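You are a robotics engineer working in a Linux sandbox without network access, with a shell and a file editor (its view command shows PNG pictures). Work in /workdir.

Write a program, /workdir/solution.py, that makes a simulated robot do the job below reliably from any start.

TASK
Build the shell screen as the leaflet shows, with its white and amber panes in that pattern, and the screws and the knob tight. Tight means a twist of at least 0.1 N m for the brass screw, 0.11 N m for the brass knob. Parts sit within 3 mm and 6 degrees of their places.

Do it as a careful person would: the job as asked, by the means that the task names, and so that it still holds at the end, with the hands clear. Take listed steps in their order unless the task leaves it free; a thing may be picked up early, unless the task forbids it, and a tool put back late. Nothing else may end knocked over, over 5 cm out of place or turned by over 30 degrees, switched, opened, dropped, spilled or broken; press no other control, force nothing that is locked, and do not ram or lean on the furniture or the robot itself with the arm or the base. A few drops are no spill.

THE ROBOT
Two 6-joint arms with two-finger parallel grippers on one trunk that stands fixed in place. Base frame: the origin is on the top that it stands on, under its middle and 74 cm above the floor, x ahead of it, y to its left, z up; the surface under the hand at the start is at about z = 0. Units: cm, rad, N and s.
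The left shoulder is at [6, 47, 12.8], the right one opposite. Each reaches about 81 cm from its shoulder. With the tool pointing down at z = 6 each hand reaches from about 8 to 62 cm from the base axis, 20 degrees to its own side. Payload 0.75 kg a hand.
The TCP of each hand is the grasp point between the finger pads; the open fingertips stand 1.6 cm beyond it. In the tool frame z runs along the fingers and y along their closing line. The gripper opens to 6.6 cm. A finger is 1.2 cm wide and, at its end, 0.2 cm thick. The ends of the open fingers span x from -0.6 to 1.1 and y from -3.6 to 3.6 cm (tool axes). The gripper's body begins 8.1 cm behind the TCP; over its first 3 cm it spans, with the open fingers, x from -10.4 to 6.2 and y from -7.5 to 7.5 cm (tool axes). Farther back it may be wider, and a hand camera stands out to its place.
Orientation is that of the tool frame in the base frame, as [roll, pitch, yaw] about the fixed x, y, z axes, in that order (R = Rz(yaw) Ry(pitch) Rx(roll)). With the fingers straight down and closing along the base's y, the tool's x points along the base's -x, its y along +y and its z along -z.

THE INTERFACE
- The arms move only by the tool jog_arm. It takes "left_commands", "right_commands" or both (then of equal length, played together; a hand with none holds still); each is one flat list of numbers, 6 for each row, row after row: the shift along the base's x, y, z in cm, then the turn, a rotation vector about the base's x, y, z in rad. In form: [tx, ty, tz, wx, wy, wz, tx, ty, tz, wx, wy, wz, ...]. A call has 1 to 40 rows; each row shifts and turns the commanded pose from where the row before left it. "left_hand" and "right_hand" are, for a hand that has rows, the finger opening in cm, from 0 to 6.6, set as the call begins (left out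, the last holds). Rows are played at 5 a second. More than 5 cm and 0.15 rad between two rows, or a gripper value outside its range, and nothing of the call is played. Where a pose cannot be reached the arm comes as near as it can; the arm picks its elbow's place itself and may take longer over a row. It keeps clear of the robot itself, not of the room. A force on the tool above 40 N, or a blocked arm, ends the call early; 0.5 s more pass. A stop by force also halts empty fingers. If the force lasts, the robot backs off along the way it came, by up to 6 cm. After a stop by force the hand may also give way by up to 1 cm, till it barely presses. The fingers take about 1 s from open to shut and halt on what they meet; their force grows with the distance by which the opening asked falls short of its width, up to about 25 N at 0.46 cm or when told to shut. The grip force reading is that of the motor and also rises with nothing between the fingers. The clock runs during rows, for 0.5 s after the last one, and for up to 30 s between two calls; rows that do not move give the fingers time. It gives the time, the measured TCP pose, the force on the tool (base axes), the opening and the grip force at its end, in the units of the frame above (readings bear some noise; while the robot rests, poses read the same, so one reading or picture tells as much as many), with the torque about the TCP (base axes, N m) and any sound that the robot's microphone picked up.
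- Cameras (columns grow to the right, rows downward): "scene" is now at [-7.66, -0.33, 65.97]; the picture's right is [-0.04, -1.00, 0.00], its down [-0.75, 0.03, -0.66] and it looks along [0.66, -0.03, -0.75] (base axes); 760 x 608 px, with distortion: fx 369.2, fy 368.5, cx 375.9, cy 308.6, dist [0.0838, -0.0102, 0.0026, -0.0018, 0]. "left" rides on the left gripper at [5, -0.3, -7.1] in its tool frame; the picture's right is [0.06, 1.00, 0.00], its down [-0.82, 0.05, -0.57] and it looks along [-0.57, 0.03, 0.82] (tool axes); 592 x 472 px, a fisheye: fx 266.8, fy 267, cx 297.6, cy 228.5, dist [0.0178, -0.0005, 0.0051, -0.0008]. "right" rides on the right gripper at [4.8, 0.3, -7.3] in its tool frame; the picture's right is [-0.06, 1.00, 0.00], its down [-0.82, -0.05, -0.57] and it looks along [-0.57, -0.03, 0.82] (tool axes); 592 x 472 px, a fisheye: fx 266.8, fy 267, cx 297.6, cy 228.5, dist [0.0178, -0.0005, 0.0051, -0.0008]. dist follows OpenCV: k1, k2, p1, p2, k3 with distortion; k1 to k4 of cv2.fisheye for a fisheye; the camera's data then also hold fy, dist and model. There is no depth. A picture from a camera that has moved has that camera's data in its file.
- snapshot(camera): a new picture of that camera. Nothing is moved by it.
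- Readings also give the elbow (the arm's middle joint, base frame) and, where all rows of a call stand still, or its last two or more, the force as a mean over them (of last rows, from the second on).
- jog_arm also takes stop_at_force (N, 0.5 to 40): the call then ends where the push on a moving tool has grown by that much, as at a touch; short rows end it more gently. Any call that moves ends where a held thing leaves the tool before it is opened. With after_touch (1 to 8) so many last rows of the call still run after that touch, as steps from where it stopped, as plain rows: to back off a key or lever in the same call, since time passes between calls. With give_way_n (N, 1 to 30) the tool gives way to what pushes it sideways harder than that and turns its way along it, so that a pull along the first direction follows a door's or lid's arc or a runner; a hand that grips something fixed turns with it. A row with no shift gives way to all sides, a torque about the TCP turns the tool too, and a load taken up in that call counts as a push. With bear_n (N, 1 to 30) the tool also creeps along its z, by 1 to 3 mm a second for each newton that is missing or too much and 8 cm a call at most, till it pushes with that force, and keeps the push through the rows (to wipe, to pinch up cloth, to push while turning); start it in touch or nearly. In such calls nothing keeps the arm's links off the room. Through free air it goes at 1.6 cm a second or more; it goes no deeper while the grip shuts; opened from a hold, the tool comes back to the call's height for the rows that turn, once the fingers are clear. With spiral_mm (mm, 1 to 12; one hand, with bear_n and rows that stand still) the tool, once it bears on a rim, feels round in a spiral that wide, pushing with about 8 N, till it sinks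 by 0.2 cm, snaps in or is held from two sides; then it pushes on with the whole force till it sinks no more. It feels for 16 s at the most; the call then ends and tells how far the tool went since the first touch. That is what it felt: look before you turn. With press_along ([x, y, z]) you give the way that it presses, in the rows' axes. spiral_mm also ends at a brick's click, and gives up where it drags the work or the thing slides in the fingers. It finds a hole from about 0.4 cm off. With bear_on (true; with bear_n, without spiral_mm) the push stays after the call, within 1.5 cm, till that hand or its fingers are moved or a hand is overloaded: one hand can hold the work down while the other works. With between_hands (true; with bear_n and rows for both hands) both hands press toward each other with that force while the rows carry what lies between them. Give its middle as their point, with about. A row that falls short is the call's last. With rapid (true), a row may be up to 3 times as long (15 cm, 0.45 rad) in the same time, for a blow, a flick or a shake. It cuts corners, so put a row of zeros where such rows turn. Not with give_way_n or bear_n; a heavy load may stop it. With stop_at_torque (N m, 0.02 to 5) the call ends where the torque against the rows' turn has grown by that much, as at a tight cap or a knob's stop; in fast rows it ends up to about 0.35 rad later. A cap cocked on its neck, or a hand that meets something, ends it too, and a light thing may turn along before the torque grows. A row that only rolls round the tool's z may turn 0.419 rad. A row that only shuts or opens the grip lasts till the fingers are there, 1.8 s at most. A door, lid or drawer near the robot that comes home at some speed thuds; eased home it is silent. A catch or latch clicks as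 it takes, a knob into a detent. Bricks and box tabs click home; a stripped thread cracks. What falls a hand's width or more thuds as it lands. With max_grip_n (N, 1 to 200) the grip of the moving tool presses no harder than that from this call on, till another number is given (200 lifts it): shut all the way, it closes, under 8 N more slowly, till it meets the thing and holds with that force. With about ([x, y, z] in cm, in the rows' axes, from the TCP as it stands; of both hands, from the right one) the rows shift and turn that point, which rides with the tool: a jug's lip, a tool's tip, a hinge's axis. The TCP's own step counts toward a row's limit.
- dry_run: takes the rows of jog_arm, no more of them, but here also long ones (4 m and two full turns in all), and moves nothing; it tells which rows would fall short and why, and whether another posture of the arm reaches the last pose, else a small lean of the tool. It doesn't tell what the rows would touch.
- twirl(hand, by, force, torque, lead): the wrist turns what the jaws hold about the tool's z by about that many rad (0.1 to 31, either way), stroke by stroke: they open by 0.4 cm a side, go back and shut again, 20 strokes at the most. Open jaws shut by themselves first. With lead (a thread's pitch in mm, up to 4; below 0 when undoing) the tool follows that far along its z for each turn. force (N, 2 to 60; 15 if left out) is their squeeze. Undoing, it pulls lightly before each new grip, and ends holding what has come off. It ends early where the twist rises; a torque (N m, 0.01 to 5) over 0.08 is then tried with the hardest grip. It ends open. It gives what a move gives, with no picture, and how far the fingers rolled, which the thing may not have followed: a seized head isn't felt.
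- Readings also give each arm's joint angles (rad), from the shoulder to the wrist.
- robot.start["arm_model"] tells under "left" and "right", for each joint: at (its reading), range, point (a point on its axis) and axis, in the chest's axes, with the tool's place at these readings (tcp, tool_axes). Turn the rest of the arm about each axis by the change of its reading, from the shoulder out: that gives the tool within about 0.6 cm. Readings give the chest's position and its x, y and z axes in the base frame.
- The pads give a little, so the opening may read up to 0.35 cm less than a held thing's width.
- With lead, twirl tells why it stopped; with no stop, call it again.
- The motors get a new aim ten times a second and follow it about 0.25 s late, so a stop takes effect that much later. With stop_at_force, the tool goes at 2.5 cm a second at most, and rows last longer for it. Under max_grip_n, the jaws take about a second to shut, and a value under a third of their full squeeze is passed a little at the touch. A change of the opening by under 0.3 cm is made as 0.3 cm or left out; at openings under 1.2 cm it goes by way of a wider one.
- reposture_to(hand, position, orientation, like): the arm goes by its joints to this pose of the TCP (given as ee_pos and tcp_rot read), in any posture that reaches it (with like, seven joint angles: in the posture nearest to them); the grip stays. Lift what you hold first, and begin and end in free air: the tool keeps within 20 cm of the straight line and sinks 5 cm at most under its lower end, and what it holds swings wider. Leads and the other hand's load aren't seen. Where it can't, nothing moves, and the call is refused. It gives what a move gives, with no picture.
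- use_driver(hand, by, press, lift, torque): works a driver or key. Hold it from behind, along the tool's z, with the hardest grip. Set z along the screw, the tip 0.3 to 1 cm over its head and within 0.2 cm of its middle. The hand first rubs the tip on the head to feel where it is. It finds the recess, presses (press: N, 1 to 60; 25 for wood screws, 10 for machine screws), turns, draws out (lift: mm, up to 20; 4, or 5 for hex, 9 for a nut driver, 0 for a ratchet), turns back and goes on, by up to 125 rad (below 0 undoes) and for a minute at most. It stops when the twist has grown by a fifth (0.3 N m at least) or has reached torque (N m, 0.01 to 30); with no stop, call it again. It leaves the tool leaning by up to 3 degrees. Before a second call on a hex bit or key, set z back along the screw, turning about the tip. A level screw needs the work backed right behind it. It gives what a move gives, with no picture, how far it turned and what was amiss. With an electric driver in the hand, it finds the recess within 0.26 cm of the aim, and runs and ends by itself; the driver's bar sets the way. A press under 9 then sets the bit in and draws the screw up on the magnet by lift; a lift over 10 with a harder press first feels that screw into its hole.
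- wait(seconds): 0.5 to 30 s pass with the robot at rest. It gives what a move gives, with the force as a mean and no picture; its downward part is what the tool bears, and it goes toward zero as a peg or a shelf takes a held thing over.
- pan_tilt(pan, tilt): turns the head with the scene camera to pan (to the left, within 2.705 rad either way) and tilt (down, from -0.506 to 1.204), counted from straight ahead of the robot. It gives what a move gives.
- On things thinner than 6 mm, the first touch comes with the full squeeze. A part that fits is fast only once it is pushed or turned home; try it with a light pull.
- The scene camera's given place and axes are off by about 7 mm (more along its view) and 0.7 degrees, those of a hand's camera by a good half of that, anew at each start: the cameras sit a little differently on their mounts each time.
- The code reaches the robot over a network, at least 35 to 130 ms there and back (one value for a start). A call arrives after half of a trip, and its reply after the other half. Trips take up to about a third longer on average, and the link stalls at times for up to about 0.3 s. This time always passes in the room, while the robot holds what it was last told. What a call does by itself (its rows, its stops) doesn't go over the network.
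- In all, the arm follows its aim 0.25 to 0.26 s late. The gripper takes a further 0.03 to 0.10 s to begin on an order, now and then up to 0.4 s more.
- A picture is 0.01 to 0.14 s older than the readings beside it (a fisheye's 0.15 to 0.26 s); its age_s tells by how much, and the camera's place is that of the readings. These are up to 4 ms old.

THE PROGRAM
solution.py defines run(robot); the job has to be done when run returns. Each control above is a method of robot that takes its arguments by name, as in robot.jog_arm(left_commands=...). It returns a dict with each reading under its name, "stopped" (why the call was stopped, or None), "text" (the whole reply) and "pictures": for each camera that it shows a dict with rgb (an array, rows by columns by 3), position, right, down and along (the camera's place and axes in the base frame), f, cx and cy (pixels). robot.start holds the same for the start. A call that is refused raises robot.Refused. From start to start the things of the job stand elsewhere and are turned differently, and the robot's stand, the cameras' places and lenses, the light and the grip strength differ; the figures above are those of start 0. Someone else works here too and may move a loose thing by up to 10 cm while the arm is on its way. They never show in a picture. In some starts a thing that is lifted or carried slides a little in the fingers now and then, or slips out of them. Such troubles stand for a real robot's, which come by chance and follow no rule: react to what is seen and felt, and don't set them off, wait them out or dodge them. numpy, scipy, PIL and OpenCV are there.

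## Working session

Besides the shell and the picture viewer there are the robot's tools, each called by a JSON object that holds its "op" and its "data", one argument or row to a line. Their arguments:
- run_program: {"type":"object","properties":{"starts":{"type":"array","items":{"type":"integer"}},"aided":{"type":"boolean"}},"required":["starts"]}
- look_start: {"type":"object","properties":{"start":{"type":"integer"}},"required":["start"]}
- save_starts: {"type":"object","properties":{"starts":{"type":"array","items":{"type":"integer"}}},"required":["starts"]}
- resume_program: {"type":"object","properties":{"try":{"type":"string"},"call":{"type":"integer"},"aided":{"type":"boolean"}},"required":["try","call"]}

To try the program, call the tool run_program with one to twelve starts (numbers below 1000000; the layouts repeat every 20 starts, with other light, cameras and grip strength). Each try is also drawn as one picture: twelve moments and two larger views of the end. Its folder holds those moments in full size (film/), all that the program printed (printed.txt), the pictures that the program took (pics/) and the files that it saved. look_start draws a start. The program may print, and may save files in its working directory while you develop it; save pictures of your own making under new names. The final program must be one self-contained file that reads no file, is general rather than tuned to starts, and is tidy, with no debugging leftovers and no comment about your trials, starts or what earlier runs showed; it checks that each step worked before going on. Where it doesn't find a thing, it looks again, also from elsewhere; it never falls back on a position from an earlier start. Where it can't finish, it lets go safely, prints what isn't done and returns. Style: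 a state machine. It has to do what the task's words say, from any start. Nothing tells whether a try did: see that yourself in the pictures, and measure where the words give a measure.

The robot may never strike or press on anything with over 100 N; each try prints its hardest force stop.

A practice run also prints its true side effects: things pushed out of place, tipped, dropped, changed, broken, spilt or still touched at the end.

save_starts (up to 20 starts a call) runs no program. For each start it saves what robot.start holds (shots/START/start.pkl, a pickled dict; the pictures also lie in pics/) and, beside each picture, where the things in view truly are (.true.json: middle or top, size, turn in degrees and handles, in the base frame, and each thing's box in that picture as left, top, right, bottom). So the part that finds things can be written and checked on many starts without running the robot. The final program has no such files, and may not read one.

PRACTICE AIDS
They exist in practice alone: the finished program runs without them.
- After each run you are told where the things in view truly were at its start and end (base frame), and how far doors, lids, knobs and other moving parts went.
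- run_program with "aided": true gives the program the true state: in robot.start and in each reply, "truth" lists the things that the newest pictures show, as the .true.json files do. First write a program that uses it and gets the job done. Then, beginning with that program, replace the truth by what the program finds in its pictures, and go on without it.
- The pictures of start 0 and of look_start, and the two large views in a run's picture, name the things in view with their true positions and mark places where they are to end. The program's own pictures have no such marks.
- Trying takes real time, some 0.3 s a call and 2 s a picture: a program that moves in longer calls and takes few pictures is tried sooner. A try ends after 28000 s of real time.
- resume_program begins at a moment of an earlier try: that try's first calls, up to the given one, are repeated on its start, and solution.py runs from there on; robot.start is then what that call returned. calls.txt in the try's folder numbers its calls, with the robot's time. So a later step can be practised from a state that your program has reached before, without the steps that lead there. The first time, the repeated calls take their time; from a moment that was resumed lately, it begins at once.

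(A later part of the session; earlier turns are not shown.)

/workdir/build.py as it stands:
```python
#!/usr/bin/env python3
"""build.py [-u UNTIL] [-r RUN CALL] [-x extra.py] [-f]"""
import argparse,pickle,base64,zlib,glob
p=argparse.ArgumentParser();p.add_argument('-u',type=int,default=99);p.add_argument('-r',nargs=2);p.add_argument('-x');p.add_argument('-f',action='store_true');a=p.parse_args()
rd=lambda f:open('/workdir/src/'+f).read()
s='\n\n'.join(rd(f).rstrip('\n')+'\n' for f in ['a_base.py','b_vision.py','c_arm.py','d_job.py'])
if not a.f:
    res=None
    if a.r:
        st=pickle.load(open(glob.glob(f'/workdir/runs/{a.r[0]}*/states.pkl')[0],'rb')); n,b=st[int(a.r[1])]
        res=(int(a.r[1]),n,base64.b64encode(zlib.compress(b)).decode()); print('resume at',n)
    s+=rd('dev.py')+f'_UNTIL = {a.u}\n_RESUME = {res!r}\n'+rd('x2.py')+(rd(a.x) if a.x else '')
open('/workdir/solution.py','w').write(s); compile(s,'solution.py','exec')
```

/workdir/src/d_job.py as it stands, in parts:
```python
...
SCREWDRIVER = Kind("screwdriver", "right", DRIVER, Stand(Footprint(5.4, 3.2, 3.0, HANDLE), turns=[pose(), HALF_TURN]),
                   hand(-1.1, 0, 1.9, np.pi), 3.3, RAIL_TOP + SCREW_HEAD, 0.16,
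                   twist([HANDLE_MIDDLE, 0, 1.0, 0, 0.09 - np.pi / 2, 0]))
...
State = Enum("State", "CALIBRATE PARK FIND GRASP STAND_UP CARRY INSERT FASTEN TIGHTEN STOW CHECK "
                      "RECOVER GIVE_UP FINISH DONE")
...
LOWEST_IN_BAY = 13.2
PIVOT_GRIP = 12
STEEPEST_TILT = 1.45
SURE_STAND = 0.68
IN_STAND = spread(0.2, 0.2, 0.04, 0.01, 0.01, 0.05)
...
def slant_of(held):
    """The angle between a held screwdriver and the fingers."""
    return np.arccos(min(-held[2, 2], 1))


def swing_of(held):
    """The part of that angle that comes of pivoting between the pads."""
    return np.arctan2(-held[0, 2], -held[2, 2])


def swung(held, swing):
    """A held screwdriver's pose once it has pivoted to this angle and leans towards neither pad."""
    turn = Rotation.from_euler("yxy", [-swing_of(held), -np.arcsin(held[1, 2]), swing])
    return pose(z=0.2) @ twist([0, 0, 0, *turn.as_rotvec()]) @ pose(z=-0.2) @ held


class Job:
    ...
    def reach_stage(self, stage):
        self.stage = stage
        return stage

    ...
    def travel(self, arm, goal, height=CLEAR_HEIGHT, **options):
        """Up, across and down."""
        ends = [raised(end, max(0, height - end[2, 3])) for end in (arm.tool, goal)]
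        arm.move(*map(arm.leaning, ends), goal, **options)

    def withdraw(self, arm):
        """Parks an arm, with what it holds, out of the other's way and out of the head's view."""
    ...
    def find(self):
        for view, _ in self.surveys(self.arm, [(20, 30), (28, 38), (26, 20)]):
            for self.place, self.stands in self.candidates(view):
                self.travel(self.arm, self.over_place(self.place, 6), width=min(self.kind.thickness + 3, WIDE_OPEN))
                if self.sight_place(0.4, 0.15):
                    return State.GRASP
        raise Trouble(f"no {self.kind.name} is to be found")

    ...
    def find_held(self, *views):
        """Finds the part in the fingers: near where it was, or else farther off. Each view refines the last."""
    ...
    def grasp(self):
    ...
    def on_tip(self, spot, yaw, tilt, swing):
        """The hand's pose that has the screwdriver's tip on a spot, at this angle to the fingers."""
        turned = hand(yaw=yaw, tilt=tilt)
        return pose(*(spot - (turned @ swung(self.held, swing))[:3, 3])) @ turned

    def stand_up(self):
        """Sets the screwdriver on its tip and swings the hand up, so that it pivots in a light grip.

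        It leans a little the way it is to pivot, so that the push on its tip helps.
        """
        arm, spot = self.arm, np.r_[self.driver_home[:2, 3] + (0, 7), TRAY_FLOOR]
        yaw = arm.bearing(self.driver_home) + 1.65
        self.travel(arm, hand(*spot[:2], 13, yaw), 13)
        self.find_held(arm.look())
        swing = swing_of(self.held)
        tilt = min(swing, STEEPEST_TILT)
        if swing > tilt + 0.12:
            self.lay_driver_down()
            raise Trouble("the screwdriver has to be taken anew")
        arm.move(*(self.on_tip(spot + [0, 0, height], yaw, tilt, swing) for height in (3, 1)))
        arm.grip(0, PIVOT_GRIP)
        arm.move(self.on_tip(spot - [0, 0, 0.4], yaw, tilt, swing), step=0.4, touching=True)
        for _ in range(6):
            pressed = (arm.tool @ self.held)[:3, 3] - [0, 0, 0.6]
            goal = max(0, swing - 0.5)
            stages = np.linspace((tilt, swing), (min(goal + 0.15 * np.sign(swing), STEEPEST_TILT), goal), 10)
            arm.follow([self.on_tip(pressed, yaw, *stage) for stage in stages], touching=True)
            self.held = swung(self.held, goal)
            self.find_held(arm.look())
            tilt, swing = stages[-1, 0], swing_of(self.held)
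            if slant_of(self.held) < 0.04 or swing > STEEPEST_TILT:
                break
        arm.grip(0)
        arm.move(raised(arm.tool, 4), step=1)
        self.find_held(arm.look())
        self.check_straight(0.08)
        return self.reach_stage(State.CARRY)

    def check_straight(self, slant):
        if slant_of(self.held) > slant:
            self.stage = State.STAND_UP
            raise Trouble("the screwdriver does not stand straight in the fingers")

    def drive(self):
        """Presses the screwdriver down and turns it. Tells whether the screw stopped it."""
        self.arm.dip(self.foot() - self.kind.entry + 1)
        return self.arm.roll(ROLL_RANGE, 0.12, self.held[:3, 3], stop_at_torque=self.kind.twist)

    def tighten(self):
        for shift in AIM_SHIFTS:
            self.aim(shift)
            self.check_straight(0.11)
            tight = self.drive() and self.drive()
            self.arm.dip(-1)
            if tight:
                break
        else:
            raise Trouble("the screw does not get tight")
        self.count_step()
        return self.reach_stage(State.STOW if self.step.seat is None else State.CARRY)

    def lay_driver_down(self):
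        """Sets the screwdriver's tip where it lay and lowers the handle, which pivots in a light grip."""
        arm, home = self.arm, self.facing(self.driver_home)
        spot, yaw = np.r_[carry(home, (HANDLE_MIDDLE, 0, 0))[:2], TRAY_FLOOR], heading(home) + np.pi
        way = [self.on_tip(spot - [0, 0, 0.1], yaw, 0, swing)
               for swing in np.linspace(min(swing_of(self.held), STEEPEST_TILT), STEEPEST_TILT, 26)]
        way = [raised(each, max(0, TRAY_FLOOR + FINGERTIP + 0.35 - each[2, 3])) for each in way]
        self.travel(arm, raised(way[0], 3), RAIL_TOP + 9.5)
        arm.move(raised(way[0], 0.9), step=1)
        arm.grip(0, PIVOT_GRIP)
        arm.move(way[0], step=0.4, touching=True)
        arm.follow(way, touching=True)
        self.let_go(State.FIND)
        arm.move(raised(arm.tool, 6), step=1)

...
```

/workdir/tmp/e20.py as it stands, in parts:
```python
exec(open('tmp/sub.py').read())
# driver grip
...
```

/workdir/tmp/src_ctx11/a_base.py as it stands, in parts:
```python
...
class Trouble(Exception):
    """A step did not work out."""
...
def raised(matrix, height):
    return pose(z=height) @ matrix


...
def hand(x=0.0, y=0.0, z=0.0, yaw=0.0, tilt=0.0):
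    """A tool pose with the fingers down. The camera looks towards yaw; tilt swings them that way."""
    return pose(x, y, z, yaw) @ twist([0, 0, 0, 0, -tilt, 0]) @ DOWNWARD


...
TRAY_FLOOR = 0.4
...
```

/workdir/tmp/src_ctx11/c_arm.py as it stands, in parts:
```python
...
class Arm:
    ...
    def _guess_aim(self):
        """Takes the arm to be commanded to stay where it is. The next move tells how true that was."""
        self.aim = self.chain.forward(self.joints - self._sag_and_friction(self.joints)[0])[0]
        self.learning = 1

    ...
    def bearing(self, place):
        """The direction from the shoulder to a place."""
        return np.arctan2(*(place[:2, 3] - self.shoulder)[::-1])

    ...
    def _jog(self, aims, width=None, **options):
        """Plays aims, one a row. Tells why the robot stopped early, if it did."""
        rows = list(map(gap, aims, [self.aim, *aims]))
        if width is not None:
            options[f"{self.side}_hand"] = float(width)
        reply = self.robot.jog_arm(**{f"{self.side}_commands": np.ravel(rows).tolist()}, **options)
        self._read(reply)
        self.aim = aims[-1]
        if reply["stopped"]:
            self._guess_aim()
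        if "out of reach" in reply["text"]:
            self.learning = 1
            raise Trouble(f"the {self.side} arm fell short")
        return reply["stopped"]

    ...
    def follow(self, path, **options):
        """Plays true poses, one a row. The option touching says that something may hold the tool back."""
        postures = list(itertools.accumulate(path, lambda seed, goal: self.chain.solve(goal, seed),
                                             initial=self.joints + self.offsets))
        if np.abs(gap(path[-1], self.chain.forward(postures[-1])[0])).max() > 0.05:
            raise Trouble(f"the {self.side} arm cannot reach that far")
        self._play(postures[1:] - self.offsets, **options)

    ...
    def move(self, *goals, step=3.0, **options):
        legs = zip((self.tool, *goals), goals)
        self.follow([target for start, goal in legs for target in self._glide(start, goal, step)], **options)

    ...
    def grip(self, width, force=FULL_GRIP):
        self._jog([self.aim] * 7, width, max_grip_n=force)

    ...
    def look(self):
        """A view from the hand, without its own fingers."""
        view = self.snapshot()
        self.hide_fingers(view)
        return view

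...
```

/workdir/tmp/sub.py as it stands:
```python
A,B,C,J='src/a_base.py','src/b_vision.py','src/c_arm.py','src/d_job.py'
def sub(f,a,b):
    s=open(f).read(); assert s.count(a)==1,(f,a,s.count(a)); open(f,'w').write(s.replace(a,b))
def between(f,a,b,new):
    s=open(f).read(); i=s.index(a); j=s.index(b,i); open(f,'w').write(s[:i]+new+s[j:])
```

```bash
cd /workdir; grep -h "grip (0, " runs/02*/printed.txt runs/03[0-2]*/printed.txt | cut -c1-80 | sort | uniq | head -40
```

```text
   #767 grip (0, 12) w 3.25 force 13.1
   #772 grip (0, 12) w 3.36 force 13.0
   #778 grip (0, 12) w 3.23 force 13.3
   #789 grip (0, 12) w 3.23 force 12.9
   #800 grip (0, 12) w 3.23 force 12.8
   #811 grip (0, 12) w 3.23 force 13.0
   #822 grip (0, 12) w 3.23 force 12.5
   #828 grip (0, 12) w 3.23 force 12.4
   #836 grip (0, 12) w 3.0 force 12.7
   #836 grip (0, 12) w 3.0 force 13.4
   #848 grip (0, 12) w 2.86 force 12.9
   #859 grip (0, 12) w 2.86 force 13.1
   #870 grip (0, 12) w 2.86 force 13.0
   #881 grip (0, 12) w 2.86 force 13.2
   #892 grip (0, 12) w 2.86 force 13.2
   #897 grip (0, 12) w 2.86 force 13.4
```

```bash
cd /workdir; cat > tmp/e21.py <<'EOF'
exec(open('tmp/sub.py').read())
between(J,'    def stand_up(self):','    def check_straight(','''    def stand_up(self):
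        """Sets the screwdriver on its tip and swings the hand up in stages, so that it pivots in a light grip.

        It leans the way it is to pivot, so that the push on its tip helps.
        """
        arm, spot = self.arm, np.r_[self.driver_home[:2, 3] + (0, 7), TRAY_FLOOR]
        yaw = arm.bearing(self.driver_home) + 1.65
        self.travel(arm, hand(*spot[:2], 14, yaw), 14)
        self.find_held(arm.look())
        for _ in range(8):
            swing = swing_of(self.held)
            if slant_of(self.held) < 0.035 or swing > STEEPEST_TILT + 0.12:
                break
            stages = [(min(each + np.sign(swing) * PIVOT_LEAN, STEEPEST_TILT), each)
                      for each in np.linspace(swing, max(0, swing - 0.4), 9)]
            arm.move(*(self.on_tip(spot + [0, 0, height], yaw, *stages[0]) for height in (2, 1)))
            arm.grip(0, PIVOT_GRIP)
            way = [self.on_tip(spot - [0, 0, PRESS], yaw, *stage) for stage in stages]
            arm.follow([*(raised(way[0], height) for height in (1, 0.6, 0.3, 0, 0)), *way], touching=True)
            arm.grip(0)
            arm.move(raised(arm.tool, 2), step=1)
            self.held = swung(self.held, stages[-1][1])
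            self.find_held(arm.look())
        if slant_of(self.held) > 0.08:
            self.lay_driver_down()
            raise Trouble("the screwdriver has to be taken anew")
        return self.reach_stage(State.CARRY)

''')
between(J,'    def check_straight(','    def drive(','')
sub(J,'''            self.check_straight(0.11)
''','''            if slant_of(self.held) > 0.11:
                self.stage = State.STAND_UP
                raise Trouble("the screwdriver has tilted in the fingers")
''')
sub(J,'PIVOT_GRIP = 12\nSTEEPEST_TILT = 1.45\n','PIVOT_GRIP = 7\nPIVOT_LEAN = 0.28\nPRESS = 0.5\nSTEEPEST_TILT = 1.42\n')
sub(J,'''        way = [self.on_tip(spot - [0, 0, 0.1], yaw, 0, swing)
               for swing in np.linspace(min(swing_of(self.held), STEEPEST_TILT), STEEPEST_TILT, 26)]
''','''        way = [self.on_tip(spot - [0, 0, 0.1], yaw, min(0, swing / 2 - PIVOT_LEAN), swing)
               for swing in np.linspace(min(swing_of(self.held), STEEPEST_TILT), STEEPEST_TILT, 26)]
''')
EOF
python3 tmp/e21.py
cat > src/x7.py <<'EOF'
# stand-up trials from a resumed moment
def _after_resume(job):
    global PIVOT_GRIP, PIVOT_LEAN, PRESS, _UNTIL
    for PIVOT_GRIP, PIVOT_LEAN, PRESS in ((7, 0.28, 0.5), (4, 0.25, 0.4), (12, 0.35, 0.6), (7, 0.28, 0.5)):
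        print('TRIAL', PIVOT_GRIP, PIVOT_LEAN, PRESS)
        try:
            job.find(); job.grasp(); job.stand_up()
            arm = job.arm
            job.travel(arm, hand(22, -25, 26, 2.9), 26)
            job.robot.wait(seconds=20)
            job.find_held(arm.look())
            job.lay_driver_down()
        except Trouble as e: print('TROUBLE', e)
        job.withdraw(job.arm)
    arm = job.arm
    arm.move(hand(38, -30, 26, 0))
    for rows in ([3, 0, 0, 0, 0, 0] * 8 + [0, 0, 0, 0, 0, 0.1] * 3, [0, 0, 0, 0, 0, 0] * 3, [-1, 0, 0, 0, 0, 0] * 2, [-2, 0, 0, 0, 0, 0] * 3):
        r = job.robot.jog_arm(right_commands=rows)
        print(r['text'])
    _UNTIL = 0
EOF
sed -i 's/    arm.move(hand(38, -30, 26, 0))/    arm.move(hand(30, -30, 26, 0))/; s/for rows in (\[3, 0, 0, 0, 0, 0\] \* 8/for rows in ([0, 3, 0, 0, 0, 0] * 0 + [3, -1, 0, 0, 0, 0] * 11/' src/x7.py
grep -n "for rows" src/x7.py; ./build.py -r 035_start3 671 -x x7.py
```

```text
17:    for rows in ([0, 3, 0, 0, 0, 0] * 0 + [3, -1, 0, 0, 0, 0] * 11 + [0, 0, 0, 0, 0, 0.1] * 3, [0, 0, 0, 0, 0, 0] * 3, [-1, 0, 0, 0, 0, 0] * 2, [-2, 0, 0, 0, 0, 0] * 3):
resume at find
```

{"op": "resume_program", "data": {
  "try": "035_start3",
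  "call": 671,
  "aided": true
}}

```text
start 3: the program ran to its end; ended at 2090 s after 270 calls; force stops 0; side effects: none; picture: runs/037_start3/film.png
truly, at the start (base frame, cm): screen frame middle [32.9, -2.7, 8.4], turned 91.0 degrees; white pane middle [22.3, 29.7, 3.4], turned -87.0 degrees; amber pane middle [34.2, 30.4, 3.4], turned -87.0 degrees; white pane middle [26.2, 29.9, 3.4], turned -87.0 degrees; amber pane middle [38.2, 30.6, 3.4], turned -87.0 degrees; white pane middle [30.2, 30.1, 3.4], turned -87.0 degrees; amber pane middle [42.2, 30.8, 3.4], turned -87.0 degrees; grooved post middle [26.9, 18.9, 8.3], turned -87.0 degrees; grooved post middle [38.9, 19.6, 8.3], turned -87.0 degrees; cross bar middle [34.6, -29.5, 1.2], turned -90.0 degrees; cross bar middle [29.8, -29.2, 1.2], turned -99.0 degrees; cross bar middle [25.0, -28.8, 1.2], turned -92.0 degrees; top rail middle [33.1, -22.6, 1.9], turned -4.0 degrees; brass screw middle [41.6, -36.2, 1.4], turned -94.0 degrees; brass screw middle [41.4, -39.7, 1.4], turned -94.0 degrees; brass knob middle [41.6, -30.0, 1.8], turned -94.0 degrees
truly, at the end (base frame, cm): screen frame middle [23.2, -3.2, 8.4], turned 165.0 degrees; white pane middle [16.8, -1.5, 6.0], turned -15.0 degrees; amber pane middle [29.8, -4.9, 13.6], turned -15.0 degrees; white pane middle [23.2, -3.2, 13.6], turned -15.0 degrees; amber pane middle [16.8, -1.5, 13.6], turned -14.0 degrees; white pane middle [29.7, -5.0, 6.0], turned -15.0 degrees; amber pane middle [23.3, -3.2, 6.0], turned -15.0 degrees; grooved post middle [20.0, -2.4, 8.9], turned -15.0 degrees; grooved post middle [26.5, -4.1, 8.9], turned -15.0 degrees; cross bar middle [29.7, -5.0, 9.8], turned 165.0 degrees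; cross bar middle [23.3, -3.2, 9.8], turned 165.0 degrees; cross bar middle [16.8, -1.5, 9.8], turned 166.0 degrees; top rail middle [23.3, -3.2, 17.6], turned -15.0 degrees; brass screw middle [33.4, -5.9, 17.2], turned 53.0 degrees; brass screw middle [13.0, -0.5, 17.2], turned 59.0 degrees; brass knob middle [41.4, -30.1, 1.8], turned -95.0 degrees
, [0.0, 0.0, 1.0]]
head pan, tilt: [0.089, 0.887]
time_s: 2087.6
left_ee_pos: [21.3, 30.11, 25.93]
left_tcp_rot: [-3.058, 0.014, 2.544]
left_ft_force: [0.2, -0.6, -0.3]
left_mean force: [-0.05, -0.3, 0.12]
left_torque: [0.01, 0.0, -0.01]
left_gripper_width: 6.58
left_grip_force: 0.1
left_joint angles: [0.764, -0.449, 0.0, 1.904, 0.08, 1.658, 0.175]
left_elbow: [0.5, 52.28, 42.39]
right_ee_pos: [55.1, -38.42, 26.25]
right_tcp_rot: [3.054, -0.047, -3.087]
right_ft_force: [-6.1, 0.5, -1.4]
right_mean force: [-6.0, -0.36, -1.13]
right_torque: [0.0, -0.26, -0.08]
right_gripper_width: 4.82
right_grip_force: 0.0
right_joint angles: [0.136, 0.77, 0.0, 0.241, 0.11, 2.168, 0.145]
right_elbow: [30.91, -43.6, 30.19]
right joints allow a turn about the tool's z of: [2.793, -3.142]
chest position: [0.01, 0.02, 12.79]
chest axes: [[1.0, 0.0, 0.0], [0.0, 1.0, 0.0], [0.0, 0.0, 1.0]]
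head pan, tilt: [0.089, 0.887]
time_s: 2088.5
left_ee_pos: [21.3, 30.11, 25.93]
left_tcp_rot: [-3.058, 0.014, 2.544]
left_ft_force: [-0.5, 0.4, -0.2]
left_torque: [-0.01, 0.01, -0.02]
left_gripper_width: 6.58
left_grip_force: 0.1
left_joint angles: [0.764, -0.449, 0.0, 1.904, 0.08, 1.658, 0.175]
left_elbow: [0.5, 52.28, 42.39]
right_ee_pos: [53.61, -38.53, 24.62]
right_tcp_rot: [3.055, -0.082, -3.094]
right_ft_force: [21.6, 2.4, 10.1]
right_torque: [0.03, 0.22, 0.02]
right_gripper_width: 4.82
right_grip_force: 0.1
right_joint angles: [0.138, 0.581, 0.0, 0.654, 0.103, 1.977, 0.129]
right_elbow: [27.29, -44.1, 34.6]
right joints allow a turn about the tool's z of: [2.793, -3.142]
chest position: [0.01, 0.02, 12.79]
chest axes: [[1.0, 0.0, 0.0], [0.0, 1.0, 0.0], [0.0, 0.0, 1.0]]
head pan, tilt: [0.089, 0.887]
time_s: 2089.7
left_ee_pos: [21.3, 30.11, 25.93]
left_tcp_rot: [-3.058, 0.014, 2.544]
left_ft_force: [0.3, 0.4, 0.6]
left_torque: [0.01, -0.02, -0.01]
left_gripper_width: 6.58
left_grip_force: 0.1
left_joint angles: [0.764, -0.449, 0.0, 1.904, 0.08, 1.658, 0.175]
left_elbow: [0.5, 52.28, 42.39]
right_ee_pos: [47.59, -38.65, 25.17]
right_tcp_rot: [3.054, -0.075, -3.089]
right_ft_force: [15.1, 1.9, 5.3]
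right_torque: [0.0, 0.26, 0.06]
right_gripper_width: 4.82
right_grip_force: 0.1
right_joint angles: [0.154, 0.284, 0.0, 1.115, 0.098, 1.808, 0.124]
right_elbow: [20.0, -44.8, 39.89]
right joints allow a turn about the tool's z of: [2.793, -3.142]
chest position: [0.01, 0.02, 12.79]
chest axes: [[1.0, 0.0, 0.0], [0.0, 1.0, 0.0], [0.0, 0.0, 1.0]]
head pan, tilt: [0.089, 0.887]
calls 941 real 2356
```

```bash
cd /workdir; grep -E "TRIAL|TROUBLE|find_held|STAND_UP|heard" runs/037_start3/printed.txt | cut -c1-140; grep -n -i -B1 -A1 "reach\|short" runs/037_start3/printed.txt | cut -c1-500 | head -30; grep -E "^right_ee_pos|^right_tcp|^right_joint" runs/037_start3/printed.txt
```

```text
TRIAL 7 0.28 0.5
   #683 find_held held (-8.05,0.28,-1.08|-10.1,-82.1,-172.3) []
== #683 t=1391 STAND_UP step 14 screwdriver frame (23.12,-3.10,-0.01|0.1,0.1,-14.3)
   #685 find_held held (-8.05,0.30,-1.07|-11.5,-82.0,-171.1) []
   #691 find_held held (-6.86,0.16,-4.02|-3.1,-57.9,-178.5) []
   #697 find_held held (-4.64,-0.03,-6.53|2.3,-33.4,177.2) []
   #703 find_held held (-3.03,-0.07,-6.99|3.3,-17.3,175.8) []
   #709 find_held held (1.19,-0.10,-7.50|1.9,13.5,179.0) []
   #715 find_held held (1.36,0.06,-7.49|1.0,14.6,179.4) []
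   #721 find_held held (1.41,0.10,-7.52|1.4,14.9,-178.4) []
   #727 find_held held (0.79,-0.08,-7.49|2.9,10.8,-175.9) []
   #733 find_held held (1.36,-0.11,-7.51|3.4,14.3,-175.7) []
TROUBLE the screwdriver has to be taken anew
TRIAL 4 0.25 0.4
   #753 find_held held (-8.09,0.36,-1.13|-10.4,-81.8,-172.6) []
== #753 t=1570 STAND_UP step 14 screwdriver frame (23.12,-3.10,-0.01|0.1,0.1,-14.3)
   #755 find_held held (-8.09,0.34,-1.17|-10.9,-81.4,-172.0) []
   #761 find_held held (-6.80,0.33,-3.98|-4.0,-58.2,-178.9) []
   #767 find_held held (-4.94,0.17,-5.90|2.6,-35.8,174.7) []
   #773 find_held held (-3.26,0.17,-6.52|1.2,-19.6,176.5) []
   #779 find_held held (-1.53,0.14,-6.88|0.7,-5.6,176.6) []
   #785 find_held held (-1.02,0.21,-6.85|0.0,-1.3,176.5) []
   #788 find_held held (-1.06,0.23,-6.84|0.1,-1.4,176.2) []
TRIAL 12 0.35 0.6
   #807 find_held held (-8.10,0.21,-1.16|-9.8,-81.7,-172.1) []
== #807 t=1722 STAND_UP step 14 screwdriver frame (23.12,-3.10,-0.01|0.1,0.1,-14.3)
   #809 find_held held (-8.10,0.19,-1.17|-10.3,-81.4,-171.5) []
   #815 find_held held (-6.90,0.07,-4.01|-2.7,-57.7,-178.1) []
   #821 find_held held (-4.44,-0.26,-6.26|2.4,-29.9,-179.3) []
   #827 find_held held (-1.64,-0.54,-7.33|4.4,-6.1,-171.1) []
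   #833 find_held held (-0.48,-0.18,-7.47|3.7,4.0,-170.1) []
   #839 find_held held (-1.51,-0.11,-7.36|1.8,-4.2,-169.2) []
   #845 find_held held (-0.35,0.22,-7.42|-1.6,4.9,-160.7) []
   #851 find_held held (-1.32,-0.11,-7.32|1.9,-2.3,-168.0) []
   #857 find_held held (-1.02,-0.05,-7.32|1.9,0.2,-167.7) []
   #860 find_held held (-1.02,-0.12,-7.31|2.4,0.1,-165.6) []
TRIAL 7 0.28 0.5
   #878 find_held held (-8.12,0.48,-1.10|-10.7,-81.8,-173.1) []
== #878 t=1928 STAND_UP step 14 screwdriver frame (23.12,-3.10,-0.01|0.1,0.1,-14.3)
   #880 find_held held (-8.12,0.46,-1.12|-12.2,-81.5,-171.5) []
   #886 find_held held (-6.92,0.34,-3.94|-3.7,-58.8,-179.2) []
   #892 find_held held (-4.86,0.19,-6.34|0.8,-35.6,176.5) []
   #898 find_held held (-2.47,0.17,-7.22|0.8,-12.6,177.4) []
   #904 find_held held (1.10,-0.14,-7.48|2.1,13.5,-178.5) []
   #910 find_held held (0.57,-0.16,-7.46|2.7,9.7,-175.0) []
   #916 find_held held (0.54,-0.06,-7.59|2.2,8.6,-175.0) []
   #922 find_held held (-1.17,-0.07,-7.30|1.7,-1.4,-177.8) []
   #928 find_held held (-0.09,-0.43,-7.00|3.9,6.6,-170.1) []
TROUBLE the screwdriver has to be taken anew
606-right_elbow: [30.88, -43.61, 30.3]
607:right hand out of reach, approached as far as the arm can: row 9 (row 9: joint 5 at its end (1 is at the shoulder); short by 1.1 cm and 0.0 rad)
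608-right joints allow a turn about the tool's z of: [2.793, -3.142]
right_ee_pos: [55.08, -38.42, 26.25]
right_tcp_rot: [3.054, -0.047, -3.089]
right_joint angles: [0.136, 0.766, 0.0, 0.248, 0.11, 2.164, 0.145]
right_ee_pos: [55.1, -38.42, 26.25]
right_tcp_rot: [3.054, -0.047, -3.087]
right_joint angles: [0.136, 0.77, 0.0, 0.241, 0.11, 2.168, 0.145]
right_ee_pos: [53.61, -38.53, 24.62]
right_tcp_rot: [3.055, -0.082, -3.094]
right_joint angles: [0.138, 0.581, 0.0, 0.654, 0.103, 1.977, 0.129]
right_ee_pos: [47.59, -38.65, 25.17]
right_tcp_rot: [3.054, -0.075, -3.089]
right_joint angles: [0.154, 0.284, 0.0, 1.115, 0.098, 1.808, 0.124]
```

```bash
cd /workdir
cat > tmp/e22.py <<'EOF'
exec(open('tmp/sub.py').read())
sub(J,'hand(-1.1, 0, 1.9, np.pi), 3.3,','hand(-0.55, 0, 1.88, np.pi), 3.3,')
sub(J,'''            stages = [(min(each + np.sign(swing) * PIVOT_LEAN, STEEPEST_TILT), each)
                      for each in np.linspace(swing, max(0, swing - 0.4), 9)]
''','''            stages = [(min(each + np.clip(4 * swing, -PIVOT_LEAN, PIVOT_LEAN), STEEPEST_TILT), each)
                      for each in np.linspace(swing, max(swing - 0.45, 0.2 * swing), 9)]
''')
sub(J,'slant_of(self.held) < 0.035','slant_of(self.held) < 0.045')
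sub(J,'PIVOT_GRIP = 7\nPIVOT_LEAN = 0.28\nPRESS = 0.5\n','PIVOT_GRIP = 12\nPIVOT_LEAN = 0.32\nPRESS = 0.5\n')
sub(C,'''        if reply["stopped"]:
            self._guess_aim()
        if "out of reach" in reply["text"]:
            self.learning = 1
            raise Trouble(f"the {self.side} arm fell short")
''','''        short = "out of reach" in reply["text"]
        if reply["stopped"] or short:
            self._guess_aim()
        if short:
            raise Trouble(f"the {self.side} arm fell short")
''')
EOF
python3 tmp/e22.py
cat > src/x7.py <<'EOF'
# stand-up trials from a resumed moment
def _after_resume(job):
    global PIVOT_GRIP, PIVOT_LEAN, PRESS, _UNTIL
    for PIVOT_GRIP, PIVOT_LEAN, PRESS in ((12, 0.32, 0.5), (9, 0.3, 0.4), (12, 0.32, 0.5)):
        print('TRIAL', PIVOT_GRIP, PIVOT_LEAN, PRESS)
        try:
            job.find(); job.grasp(); job.stand_up()
            arm = job.arm
            job.travel(arm, hand(22, -25, 26, 2.9), 26)
            job.robot.wait(seconds=20)
            job.find_held(arm.look())
            job.lay_driver_down()
        except Trouble as e: print('TROUBLE', e)
        job.withdraw(job.arm)
EOF
./build.py -r 035_start3 671 -x x7.py
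```

```text
resume at find
```

{"op": "resume_program", "data": {
  "try": "035_start3",
  "call": 671,
  "aided": true
}}

```text
start 3: the program ran to its end; ended at 2215 s after 327 calls; force stops 0; side effects: none; picture: runs/038_start3/film.png
truly, at the start (base frame, cm): screen frame middle [32.9, -2.7, 8.4], turned 91.0 degrees; white pane middle [22.3, 29.7, 3.4], turned -87.0 degrees; amber pane middle [34.2, 30.4, 3.4], turned -87.0 degrees; white pane middle [26.2, 29.9, 3.4], turned -87.0 degrees; amber pane middle [38.2, 30.6, 3.4], turned -87.0 degrees; white pane middle [30.2, 30.1, 3.4], turned -87.0 degrees; amber pane middle [42.2, 30.8, 3.4], turned -87.0 degrees; grooved post middle [26.9, 18.9, 8.3], turned -87.0 degrees; grooved post middle [38.9, 19.6, 8.3], turned -87.0 degrees; cross bar middle [34.6, -29.5, 1.2], turned -90.0 degrees; cross bar middle [29.8, -29.2, 1.2], turned -99.0 degrees; cross bar middle [25.0, -28.8, 1.2], turned -92.0 degrees; top rail middle [33.1, -22.6, 1.9], turned -4.0 degrees; brass screw middle [41.6, -36.2, 1.4], turned -94.0 degrees; brass screw middle [41.4, -39.7, 1.4], turned -94.0 degrees; brass knob middle [41.6, -30.0, 1.8], turned -94.0 degrees
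truly, at the end (base frame, cm): screen frame middle [23.2, -3.2, 8.4], turned 165.0 degrees; white pane middle [16.8, -1.5, 6.0], turned -15.0 degrees; amber pane middle [29.8, -4.9, 13.6], turned -16.0 degrees; white pane middle [23.2, -3.2, 13.6], turned -15.0 degrees; amber pane middle [16.8, -1.5, 13.6], turned -14.0 degrees; white pane middle [29.7, -5.0, 6.0], turned -15.0 degrees; amber pane middle [23.3, -3.2, 6.0], turned -15.0 degrees; grooved post middle [20.0, -2.4, 8.9], turned -15.0 degrees; grooved post middle [26.5, -4.1, 8.9], turned -15.0 degrees; cross bar middle [29.7, -4.9, 9.8], turned 165.0 degrees; cross bar middle [23.3, -3.2, 9.8], turned 165.0 degrees; cross bar middle [16.8, -1.5, 9.8], turned 166.0 degrees; top rail middle [23.3, -3.2, 17.6], turned -15.0 degrees; brass screw middle [33.4, -6.0, 17.2], turned 53.0 degrees; brass screw middle [13.0, -0.5, 17.2], turned 30.0 degrees; brass knob middle [41.3, -30.1, 1.8], turned -95.0 degrees
river frame (23.24,-3.10,-0.01|-0.0,0.0,-14.4)
   #979 grip (6.6,) w 6.58 force 0.0
   #980 left -> (22.00,31.00,26.00|0.0,-0.0,-34.4) err [0.03 0.01 -0.01|-0.2 -0.3 0.5] F [3.1, -1.5, 2.8] w 6.58 
   #981 grip (0,) w 3.0 force 31.1
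   #982 jog_arm STOP stopped in row 25 (right hand): the arm was blocked; the commanded pose is now the measured one 
   #982 right -> (15.00,-20.00,26.42|-0.0,-0.0,0.0) err [6.24 20.55 3.75|8.1 3.9 -2.1] F [-3.6, -9.3, -13.1] w 3.0 
RECOVER: the right arm was stopped: stopped in row 25 (right hand): the arm was blocked; the commanded pose is now the measured one
== #982 t=2189 RECOVER step 15 screwdriver frame (23.24,-3.10,-0.01|-0.0,0.0,-14.4)
   #983 grip (6.6,) w 6.58 force 0.1
   #984 grip (0,) w 3.0 force 31.4
   #985 right -> (15.00,-20.00,26.42|-0.0,-0.0,0.0) err [6.24 20.54 3.77|8.1 3.9 -2.1] F [-2.3, -6.0, -9.5] w 3.0 
RECOVER: the right arm fell short
== #985 t=2194 RECOVER step 15 screwdriver frame (23.24,-3.10,-0.01|-0.0,0.0,-14.4)
   #986 grip (6.6,) w 6.58 force 0.1
   #987 grip (0,) w 3.0 force 31.1
   #988 right -> (15.00,-20.00,26.42|-0.0,-0.0,0.0) err [6.20 20.55 3.82|8.3 3.9 -2.1] F [-3.2, -3.5, -7.1] w 3.0 
RECOVER: the right arm fell short
== #988 t=2199 RECOVER step 15 screwdriver frame (23.24,-3.10,-0.01|-0.0,0.0,-14.4)
   #989 grip (6.6,) w 6.58 force 0.0
   #990 grip (0,) w 3.0 force 31.3
   #991 right -> (15.00,-20.00,26.42|-0.0,-0.0,0.0) err [6.24 20.50 3.90|8.3 3.9 -2.1] F [-1.1, -3.7, -6.8] w 3.0 
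RECOVER: the right arm fell short
== #991 t=2204 RECOVER step 15 screwdriver frame (23.24,-3.10,-0.01|-0.0,0.0,-14.4)
   #992 grip (6.6,) w 6.58 force 0.1
   #993 grip (0,) w 3.0 force 30.7
   #994 right -> (15.00,-20.00,26.42|-0.0,-0.0,0.0) err [6.20 20.51 3.97|8.3 3.9 -2.1] F [-0.9, -2.2, -4.8] w 3.0 
RECOVER: the right arm fell short
== #994 t=2209 GIVE_UP step 15 screwdriver frame (23.24,-3.10,-0.01|-0.0,0.0,-14.4)
Not done: tighten a screw with the screwdriver, put back the screwdriver, fit the knob
   #995 right -> (29.65,-36.86,9.11|0.0,15.7,174.9) err [-8.45 37.35 21.30|18.8 11.5 -176.7] F [-0.2, -1.3, -5.1] w 3.0 
GIVE_UP: the right arm fell short
== #995 t=2210 FINISH step 15 screwdriver frame (23.24,-3.10,-0.01|-0.0,0.0,-14.4)
   #996 grip (6.6,) w 6.58 force 0.0
   #997 jog_arm   heard: thud
   #997 grip (4.5,) w 4.48 force 0.1
   #998 right -> (22.00,-31.00,26.00|0.0,-0.0,34.4) err [-0.86 31.29 5.16|8.2 6.5 -36.2] F [2.9, 6.0, 6.0] w 4.48 
FINISH: the right arm fell short
calls 998 real 1208
```

```bash
cd /workdir; grep -E "TRIAL|TROUBLE|find_held|^==|heard|STOP|drive|aim |^[A-Z_]+:" runs/038_start3/printed.txt | cut -c1-200 | head -120
```

```text
TRIAL 12 0.32 0.5
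== #671 t=1366 FIND step 14 screwdriver frame (23.12,-3.10,-0.01|0.1,0.1,-14.3)
== #674 t=1376 GRASP step 14 screwdriver frame (23.12,-3.10,-0.01|0.1,0.1,-14.3)
   #681 find_held held (-7.53,0.31,-0.99|-5.1,-82.5,-177.7) [([28.1, -37.2, 5.8], -8.0, 0)]
== #681 t=1387 STAND_UP step 14 screwdriver frame (23.12,-3.10,-0.01|0.1,0.1,-14.3)
   #683 find_held held (-7.52,0.33,-0.99|-5.4,-82.4,-177.5) []
   #689 find_held held (-6.13,-0.03,-4.26|-0.9,-54.1,-179.3) []
   #695 find_held held (-3.51,-0.17,-6.26|2.2,-23.9,-179.8) [([27.2, -31.5, 6.8], 111.0, 106)]
   #701 find_held held (-1.17,-0.07,-6.99|2.4,-2.9,178.3) []
   #707 find_held held (-0.98,0.13,-6.94|0.9,-1.2,177.9) []
   #710 find_held held (-1.00,0.14,-6.94|0.9,-1.3,177.9) []
TRIAL 9 0.3 0.4
== #718 t=1506 FIND step 14 screwdriver frame (23.12,-3.10,-0.01|0.1,0.1,-14.3)
== #721 t=1515 GRASP step 14 screwdriver frame (23.12,-3.10,-0.01|0.1,0.1,-14.3)
   #729 find_held held (-7.53,0.35,-0.98|8.9,-83.3,168.8) [([28.8, -37.4, 5.8], -14.0, 20)]
== #729 t=1528 STAND_UP step 14 screwdriver frame (23.12,-3.10,-0.01|0.1,0.1,-14.3)
   #731 find_held held (-7.52,0.36,-1.00|7.1,-82.5,170.6) []
   #737 find_held held (-6.35,0.47,-4.18|-1.0,-54.2,177.1) []
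   #743 find_held held (-3.84,0.61,-6.31|-2.4,-24.9,174.6) [([26.9, -31.5, 6.8], 143.0, 102)]
   #749 find_held held (-1.81,0.57,-7.18|-1.9,-7.4,169.4) []
   #755 find_held held (-1.14,0.52,-7.26|-2.7,-1.8,169.9) []
   #761 find_held held (-0.95,0.49,-7.25|-2.8,-0.1,169.6) []
   #767 find_held held (0.06,0.14,-7.43|-1.0,6.0,172.6) []
   #773 find_held held (-0.99,0.34,-7.23|-1.6,-0.3,172.0) [([25.3, -29.6, 7.1], -77.0, 65)]
   #776 find_held held (-0.99,0.47,-7.22|-2.6,-0.3,171.6) []
TRIAL 12 0.32 0.5
== #784 t=1692 FIND step 14 screwdriver frame (23.12,-3.10,-0.01|0.1,0.1,-14.3)
== #787 t=1702 GRASP step 14 screwdriver frame (23.12,-3.10,-0.01|0.1,0.1,-14.3)
   #795 find_held held (-7.53,0.20,-1.05|4.6,-83.4,174.3) [([28.9, -36.9, 5.8], -6.0, 21)]
== #795 t=1716 STAND_UP step 14 screwdriver frame (23.12,-3.10,-0.01|0.1,0.1,-14.3)
   #797 find_held held (-7.52,0.20,-1.06|5.6,-82.8,173.3) []
   #803 find_held held (-6.23,0.41,-4.13|-0.7,-54.4,177.4) []
   #809 find_held held (-3.88,0.48,-6.11|-2.6,-27.0,176.9) [([26.8, -31.6, 6.8], 139.0, 102)]
   #815 find_held held (-1.27,0.50,-7.03|-2.3,-4.6,171.8) []
   #821 find_held held (-0.80,0.29,-7.07|-1.2,-0.7,171.9) []
   #824 find_held held (-0.81,0.36,-7.07|-1.7,-0.8,171.7) []
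== #832 t=1835 FIND step 14 screwdriver frame (23.12,-3.10,-0.01|0.1,0.1,-14.3)
== #835 t=1845 GRASP step 14 screwdriver frame (23.12,-3.10,-0.01|0.1,0.1,-14.3)
   #843 find_held held (-7.50,0.26,-1.02|6.6,-83.4,171.8) [([28.4, -37.1, 5.9], -7.0, 20)]
== #843 t=1858 STAND_UP step 14 screwdriver frame (23.12,-3.10,-0.01|0.1,0.1,-14.3)
   #845 find_held held (-7.50,0.27,-1.05|7.7,-82.4,170.7) []
   #851 find_held held (-6.26,0.37,-4.11|-0.1,-54.4,177.0) []
   #857 find_held held (-3.78,0.40,-6.18|-3.1,-25.3,179.7) [([27.0, -31.7, 6.8], 135.0, 103)]
   #863 find_held held (-1.31,0.46,-7.04|-1.9,-3.9,171.7) []
   #869 find_held held (-1.11,0.27,-7.05|-0.6,-2.2,171.6) []
== #869 t=1921 CARRY step 14 screwdriver frame (23.12,-3.10,-0.01|0.1,0.1,-14.3)
   #873 find_held held (-1.15,0.32,-7.03|-1.0,-2.4,171.3) []
== #873 t=1931 TIGHTEN step 14 screwdriver frame (23.12,-3.04,-0.01|0.1,0.1,-14.5)
   #878 find_held held (-1.27,0.47,-6.74|-2.1,-3.0,170.7) []
   #878 aim [0 0] calls 5 foot -0.05 0.06 0.65 rot [  4.42  -3.66 170.42] held [1.27 0.47 6.74] [([33.4, -5.9, 17.2], 53.0, 0), ([13.0, -0.5, 17.2], 59.0, 0)]
   #880 jog_arm STOP stopped in row 7 (right hand): the torque grew by the amount asked; the commanded pose is now the measured one 
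   #880 drive True foot -0.05 0.03 -0.23 rot [  3.08  -5.73 132.43] held [1.27 0.47 6.74] [([33.5, -5.8, 17.2], 53.0, 0), ([13.1, -0.4, 17.2], 36.0, 0)]
   #882 jog_arm STOP stopped in row 3 (right hand): the torque grew by the amount asked; the commanded pose is now the measured one 
   #882 drive True foot 0.00 0.16 -0.32 rot [  3.1   -6.12 130.42] held [1.27 0.47 6.74] [([33.4, -5.9, 17.2], 53.0, 0), ([13.0, -0.5, 17.2], 30.0, 0)]
== #883 t=1949 CARRY step 15 screwdriver frame (23.11,-3.05,-0.01|0.1,0.2,-14.5)
   #887 find_held held (-1.46,0.32,-6.76|-1.0,-3.0,171.2) []
== #887 t=1956 TIGHTEN step 15 screwdriver frame (23.08,-3.09,-0.01|0.1,0.2,-14.5)
   #894 find_held held (-1.55,0.40,-6.70|-1.3,-4.2,170.6) []
   #902 aim [0 0] calls 15 foot 0.02 0.08 0.73 rot [  5.98  -2.03 171.06] held [1.55 0.4  6.7 ] [([33.4, -5.9, 17.2], 53.0, 0), ([13.0, -0.5, 17.2], 30.0, 0)]
   #904 drive False foot -0.11 -0.36 -0.57 rot [  -3.65   -1.36 -104.08] held [1.55 0.4  6.7 ] [([33.4, -5.9, 17.2], 53.0, 0), ([13.0, -0.5, 17.2], 30.0, 0)]
   #913 find_held held (-2.09,0.50,-6.52|-2.0,-8.2,171.5) []
   #914 aim [0 0] calls 9 foot 0.01 0.03 0.59 rot [ 12.16  -3.84 171.83] held [2.09 0.5  6.52] [([33.4, -5.9, 17.2], 53.0, 0), ([13.0, -0.5, 17.2], 30.0, 0)]
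TIGHTEN: the screwdriver has tilted in the fingers
== #914 t=2017 RECOVER step 15 screwdriver frame (23.15,-3.04,-0.01|0.1,0.2,-14.5)
== #919 t=2034 PARK step 15 screwdriver frame (23.25,-3.09,0.00|-0.0,-0.0,-14.5)
== #919 t=2034 STAND_UP step 15 screwdriver frame (23.25,-3.09,0.00|-0.0,-0.0,-14.5)
   #921 find_held held (-1.73,0.41,-6.86|-0.7,-7.7,170.3) []
   #927 find_held held (-1.00,0.29,-6.92|-0.9,-1.6,170.5) []
== #927 t=2057 CARRY step 15 screwdriver frame (23.25,-3.09,0.00|-0.0,-0.0,-14.5)
   #931 find_held held (-1.05,0.30,-6.86|-1.1,-1.8,170.9) []
== #931 t=2067 TIGHTEN step 15 screwdriver frame (23.22,-3.09,-0.00|-0.0,0.0,-14.4)
   #936 find_held held (-1.46,0.28,-6.66|-0.9,-2.5,171.1) []
   #940 aim [0 0] calls 9 foot 0.02 0.08 0.37 rot [  3.34  -2.71 171.27] held [1.46 0.28 6.66] [([33.4, -5.9, 17.2], 53.0, 0), ([13.0, -0.5, 17.2], 30.0, 0)]
   #942 drive False foot -0.29 -0.39 -0.54 rot [  -1.98    0.18 -103.99] held [1.46 0.28 6.66] [([33.4, -5.9, 17.2], 53.0, 0), ([13.0, -0.5, 17.2], 30.0, 0)]
   #953 find_held held (-1.35,0.34,-6.79|-1.0,-4.4,171.9) []
   #961 aim [0 0] calls 18 foot 0.10 0.21 0.86 rot [  6.35  -0.77 171.3 ] held [1.35 0.34 6.79] [([33.4, -6.0, 17.2], 53.0, 0), ([13.0, -0.5, 17.2], 30.0, 0)]
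   #963 drive False foot -0.22 -0.41 -0.67 rot [  -4.1    -1.69 -103.01] held [1.35 0.34 6.79] [([33.4, -6.0, 17.2], 53.0, 0), ([13.0, -0.5, 17.2], 30.0, 0)]
   #972 find_held held (-1.77,0.42,-6.52|-1.6,-5.6,172.1) []
   #976 aim [0.1 0. ] calls 12 foot 0.06 0.07 0.57 rot [  8.08  -3.74 172.18] held [1.77 0.42 6.52] [([33.4, -6.0, 17.2], 53.0, 0), ([13.0, -0.5, 17.2], 30.0, 0)]
TIGHTEN: the right arm fell short
== #978 t=2174 RECOVER step 15 screwdriver frame (23.24,-3.10,-0.01|-0.0,0.0,-14.4)
   #982 jog_arm STOP stopped in row 25 (right hand): the arm was blocked; the commanded pose is now the measured one 
RECOVER: the right arm was stopped: stopped in row 25 (right hand): the arm was blocked; the commanded pose is now the measured one
== #982 t=2189 RECOVER step 15 screwdriver frame (23.24,-3.10,-0.01|-0.0,0.0,-14.4)
RECOVER: the right arm fell short
== #985 t=2194 RECOVER step 15 screwdriver frame (23.24,-3.10,-0.01|-0.0,0.0,-14.4)
RECOVER: the right arm fell short
== #988 t=2199 RECOVER step 15 screwdriver frame (23.24,-3.10,-0.01|-0.0,0.0,-14.4)
RECOVER: the right arm fell short
== #991 t=2204 RECOVER step 15 screwdriver frame (23.24,-3.10,-0.01|-0.0,0.0,-14.4)
RECOVER: the right arm fell short
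== #994 t=2209 GIVE_UP step 15 screwdriver frame (23.24,-3.10,-0.01|-0.0,0.0,-14.4)
Not done: tighten a screw with the screwdriver, put back the screwdriver, fit the knob
GIVE_UP: the right arm fell short
== #995 t=2210 FINISH step 15 screwdriver frame (23.24,-3.10,-0.01|-0.0,0.0,-14.4)
   #997 jog_arm   heard: thud
FINISH: the right arm fell short
```

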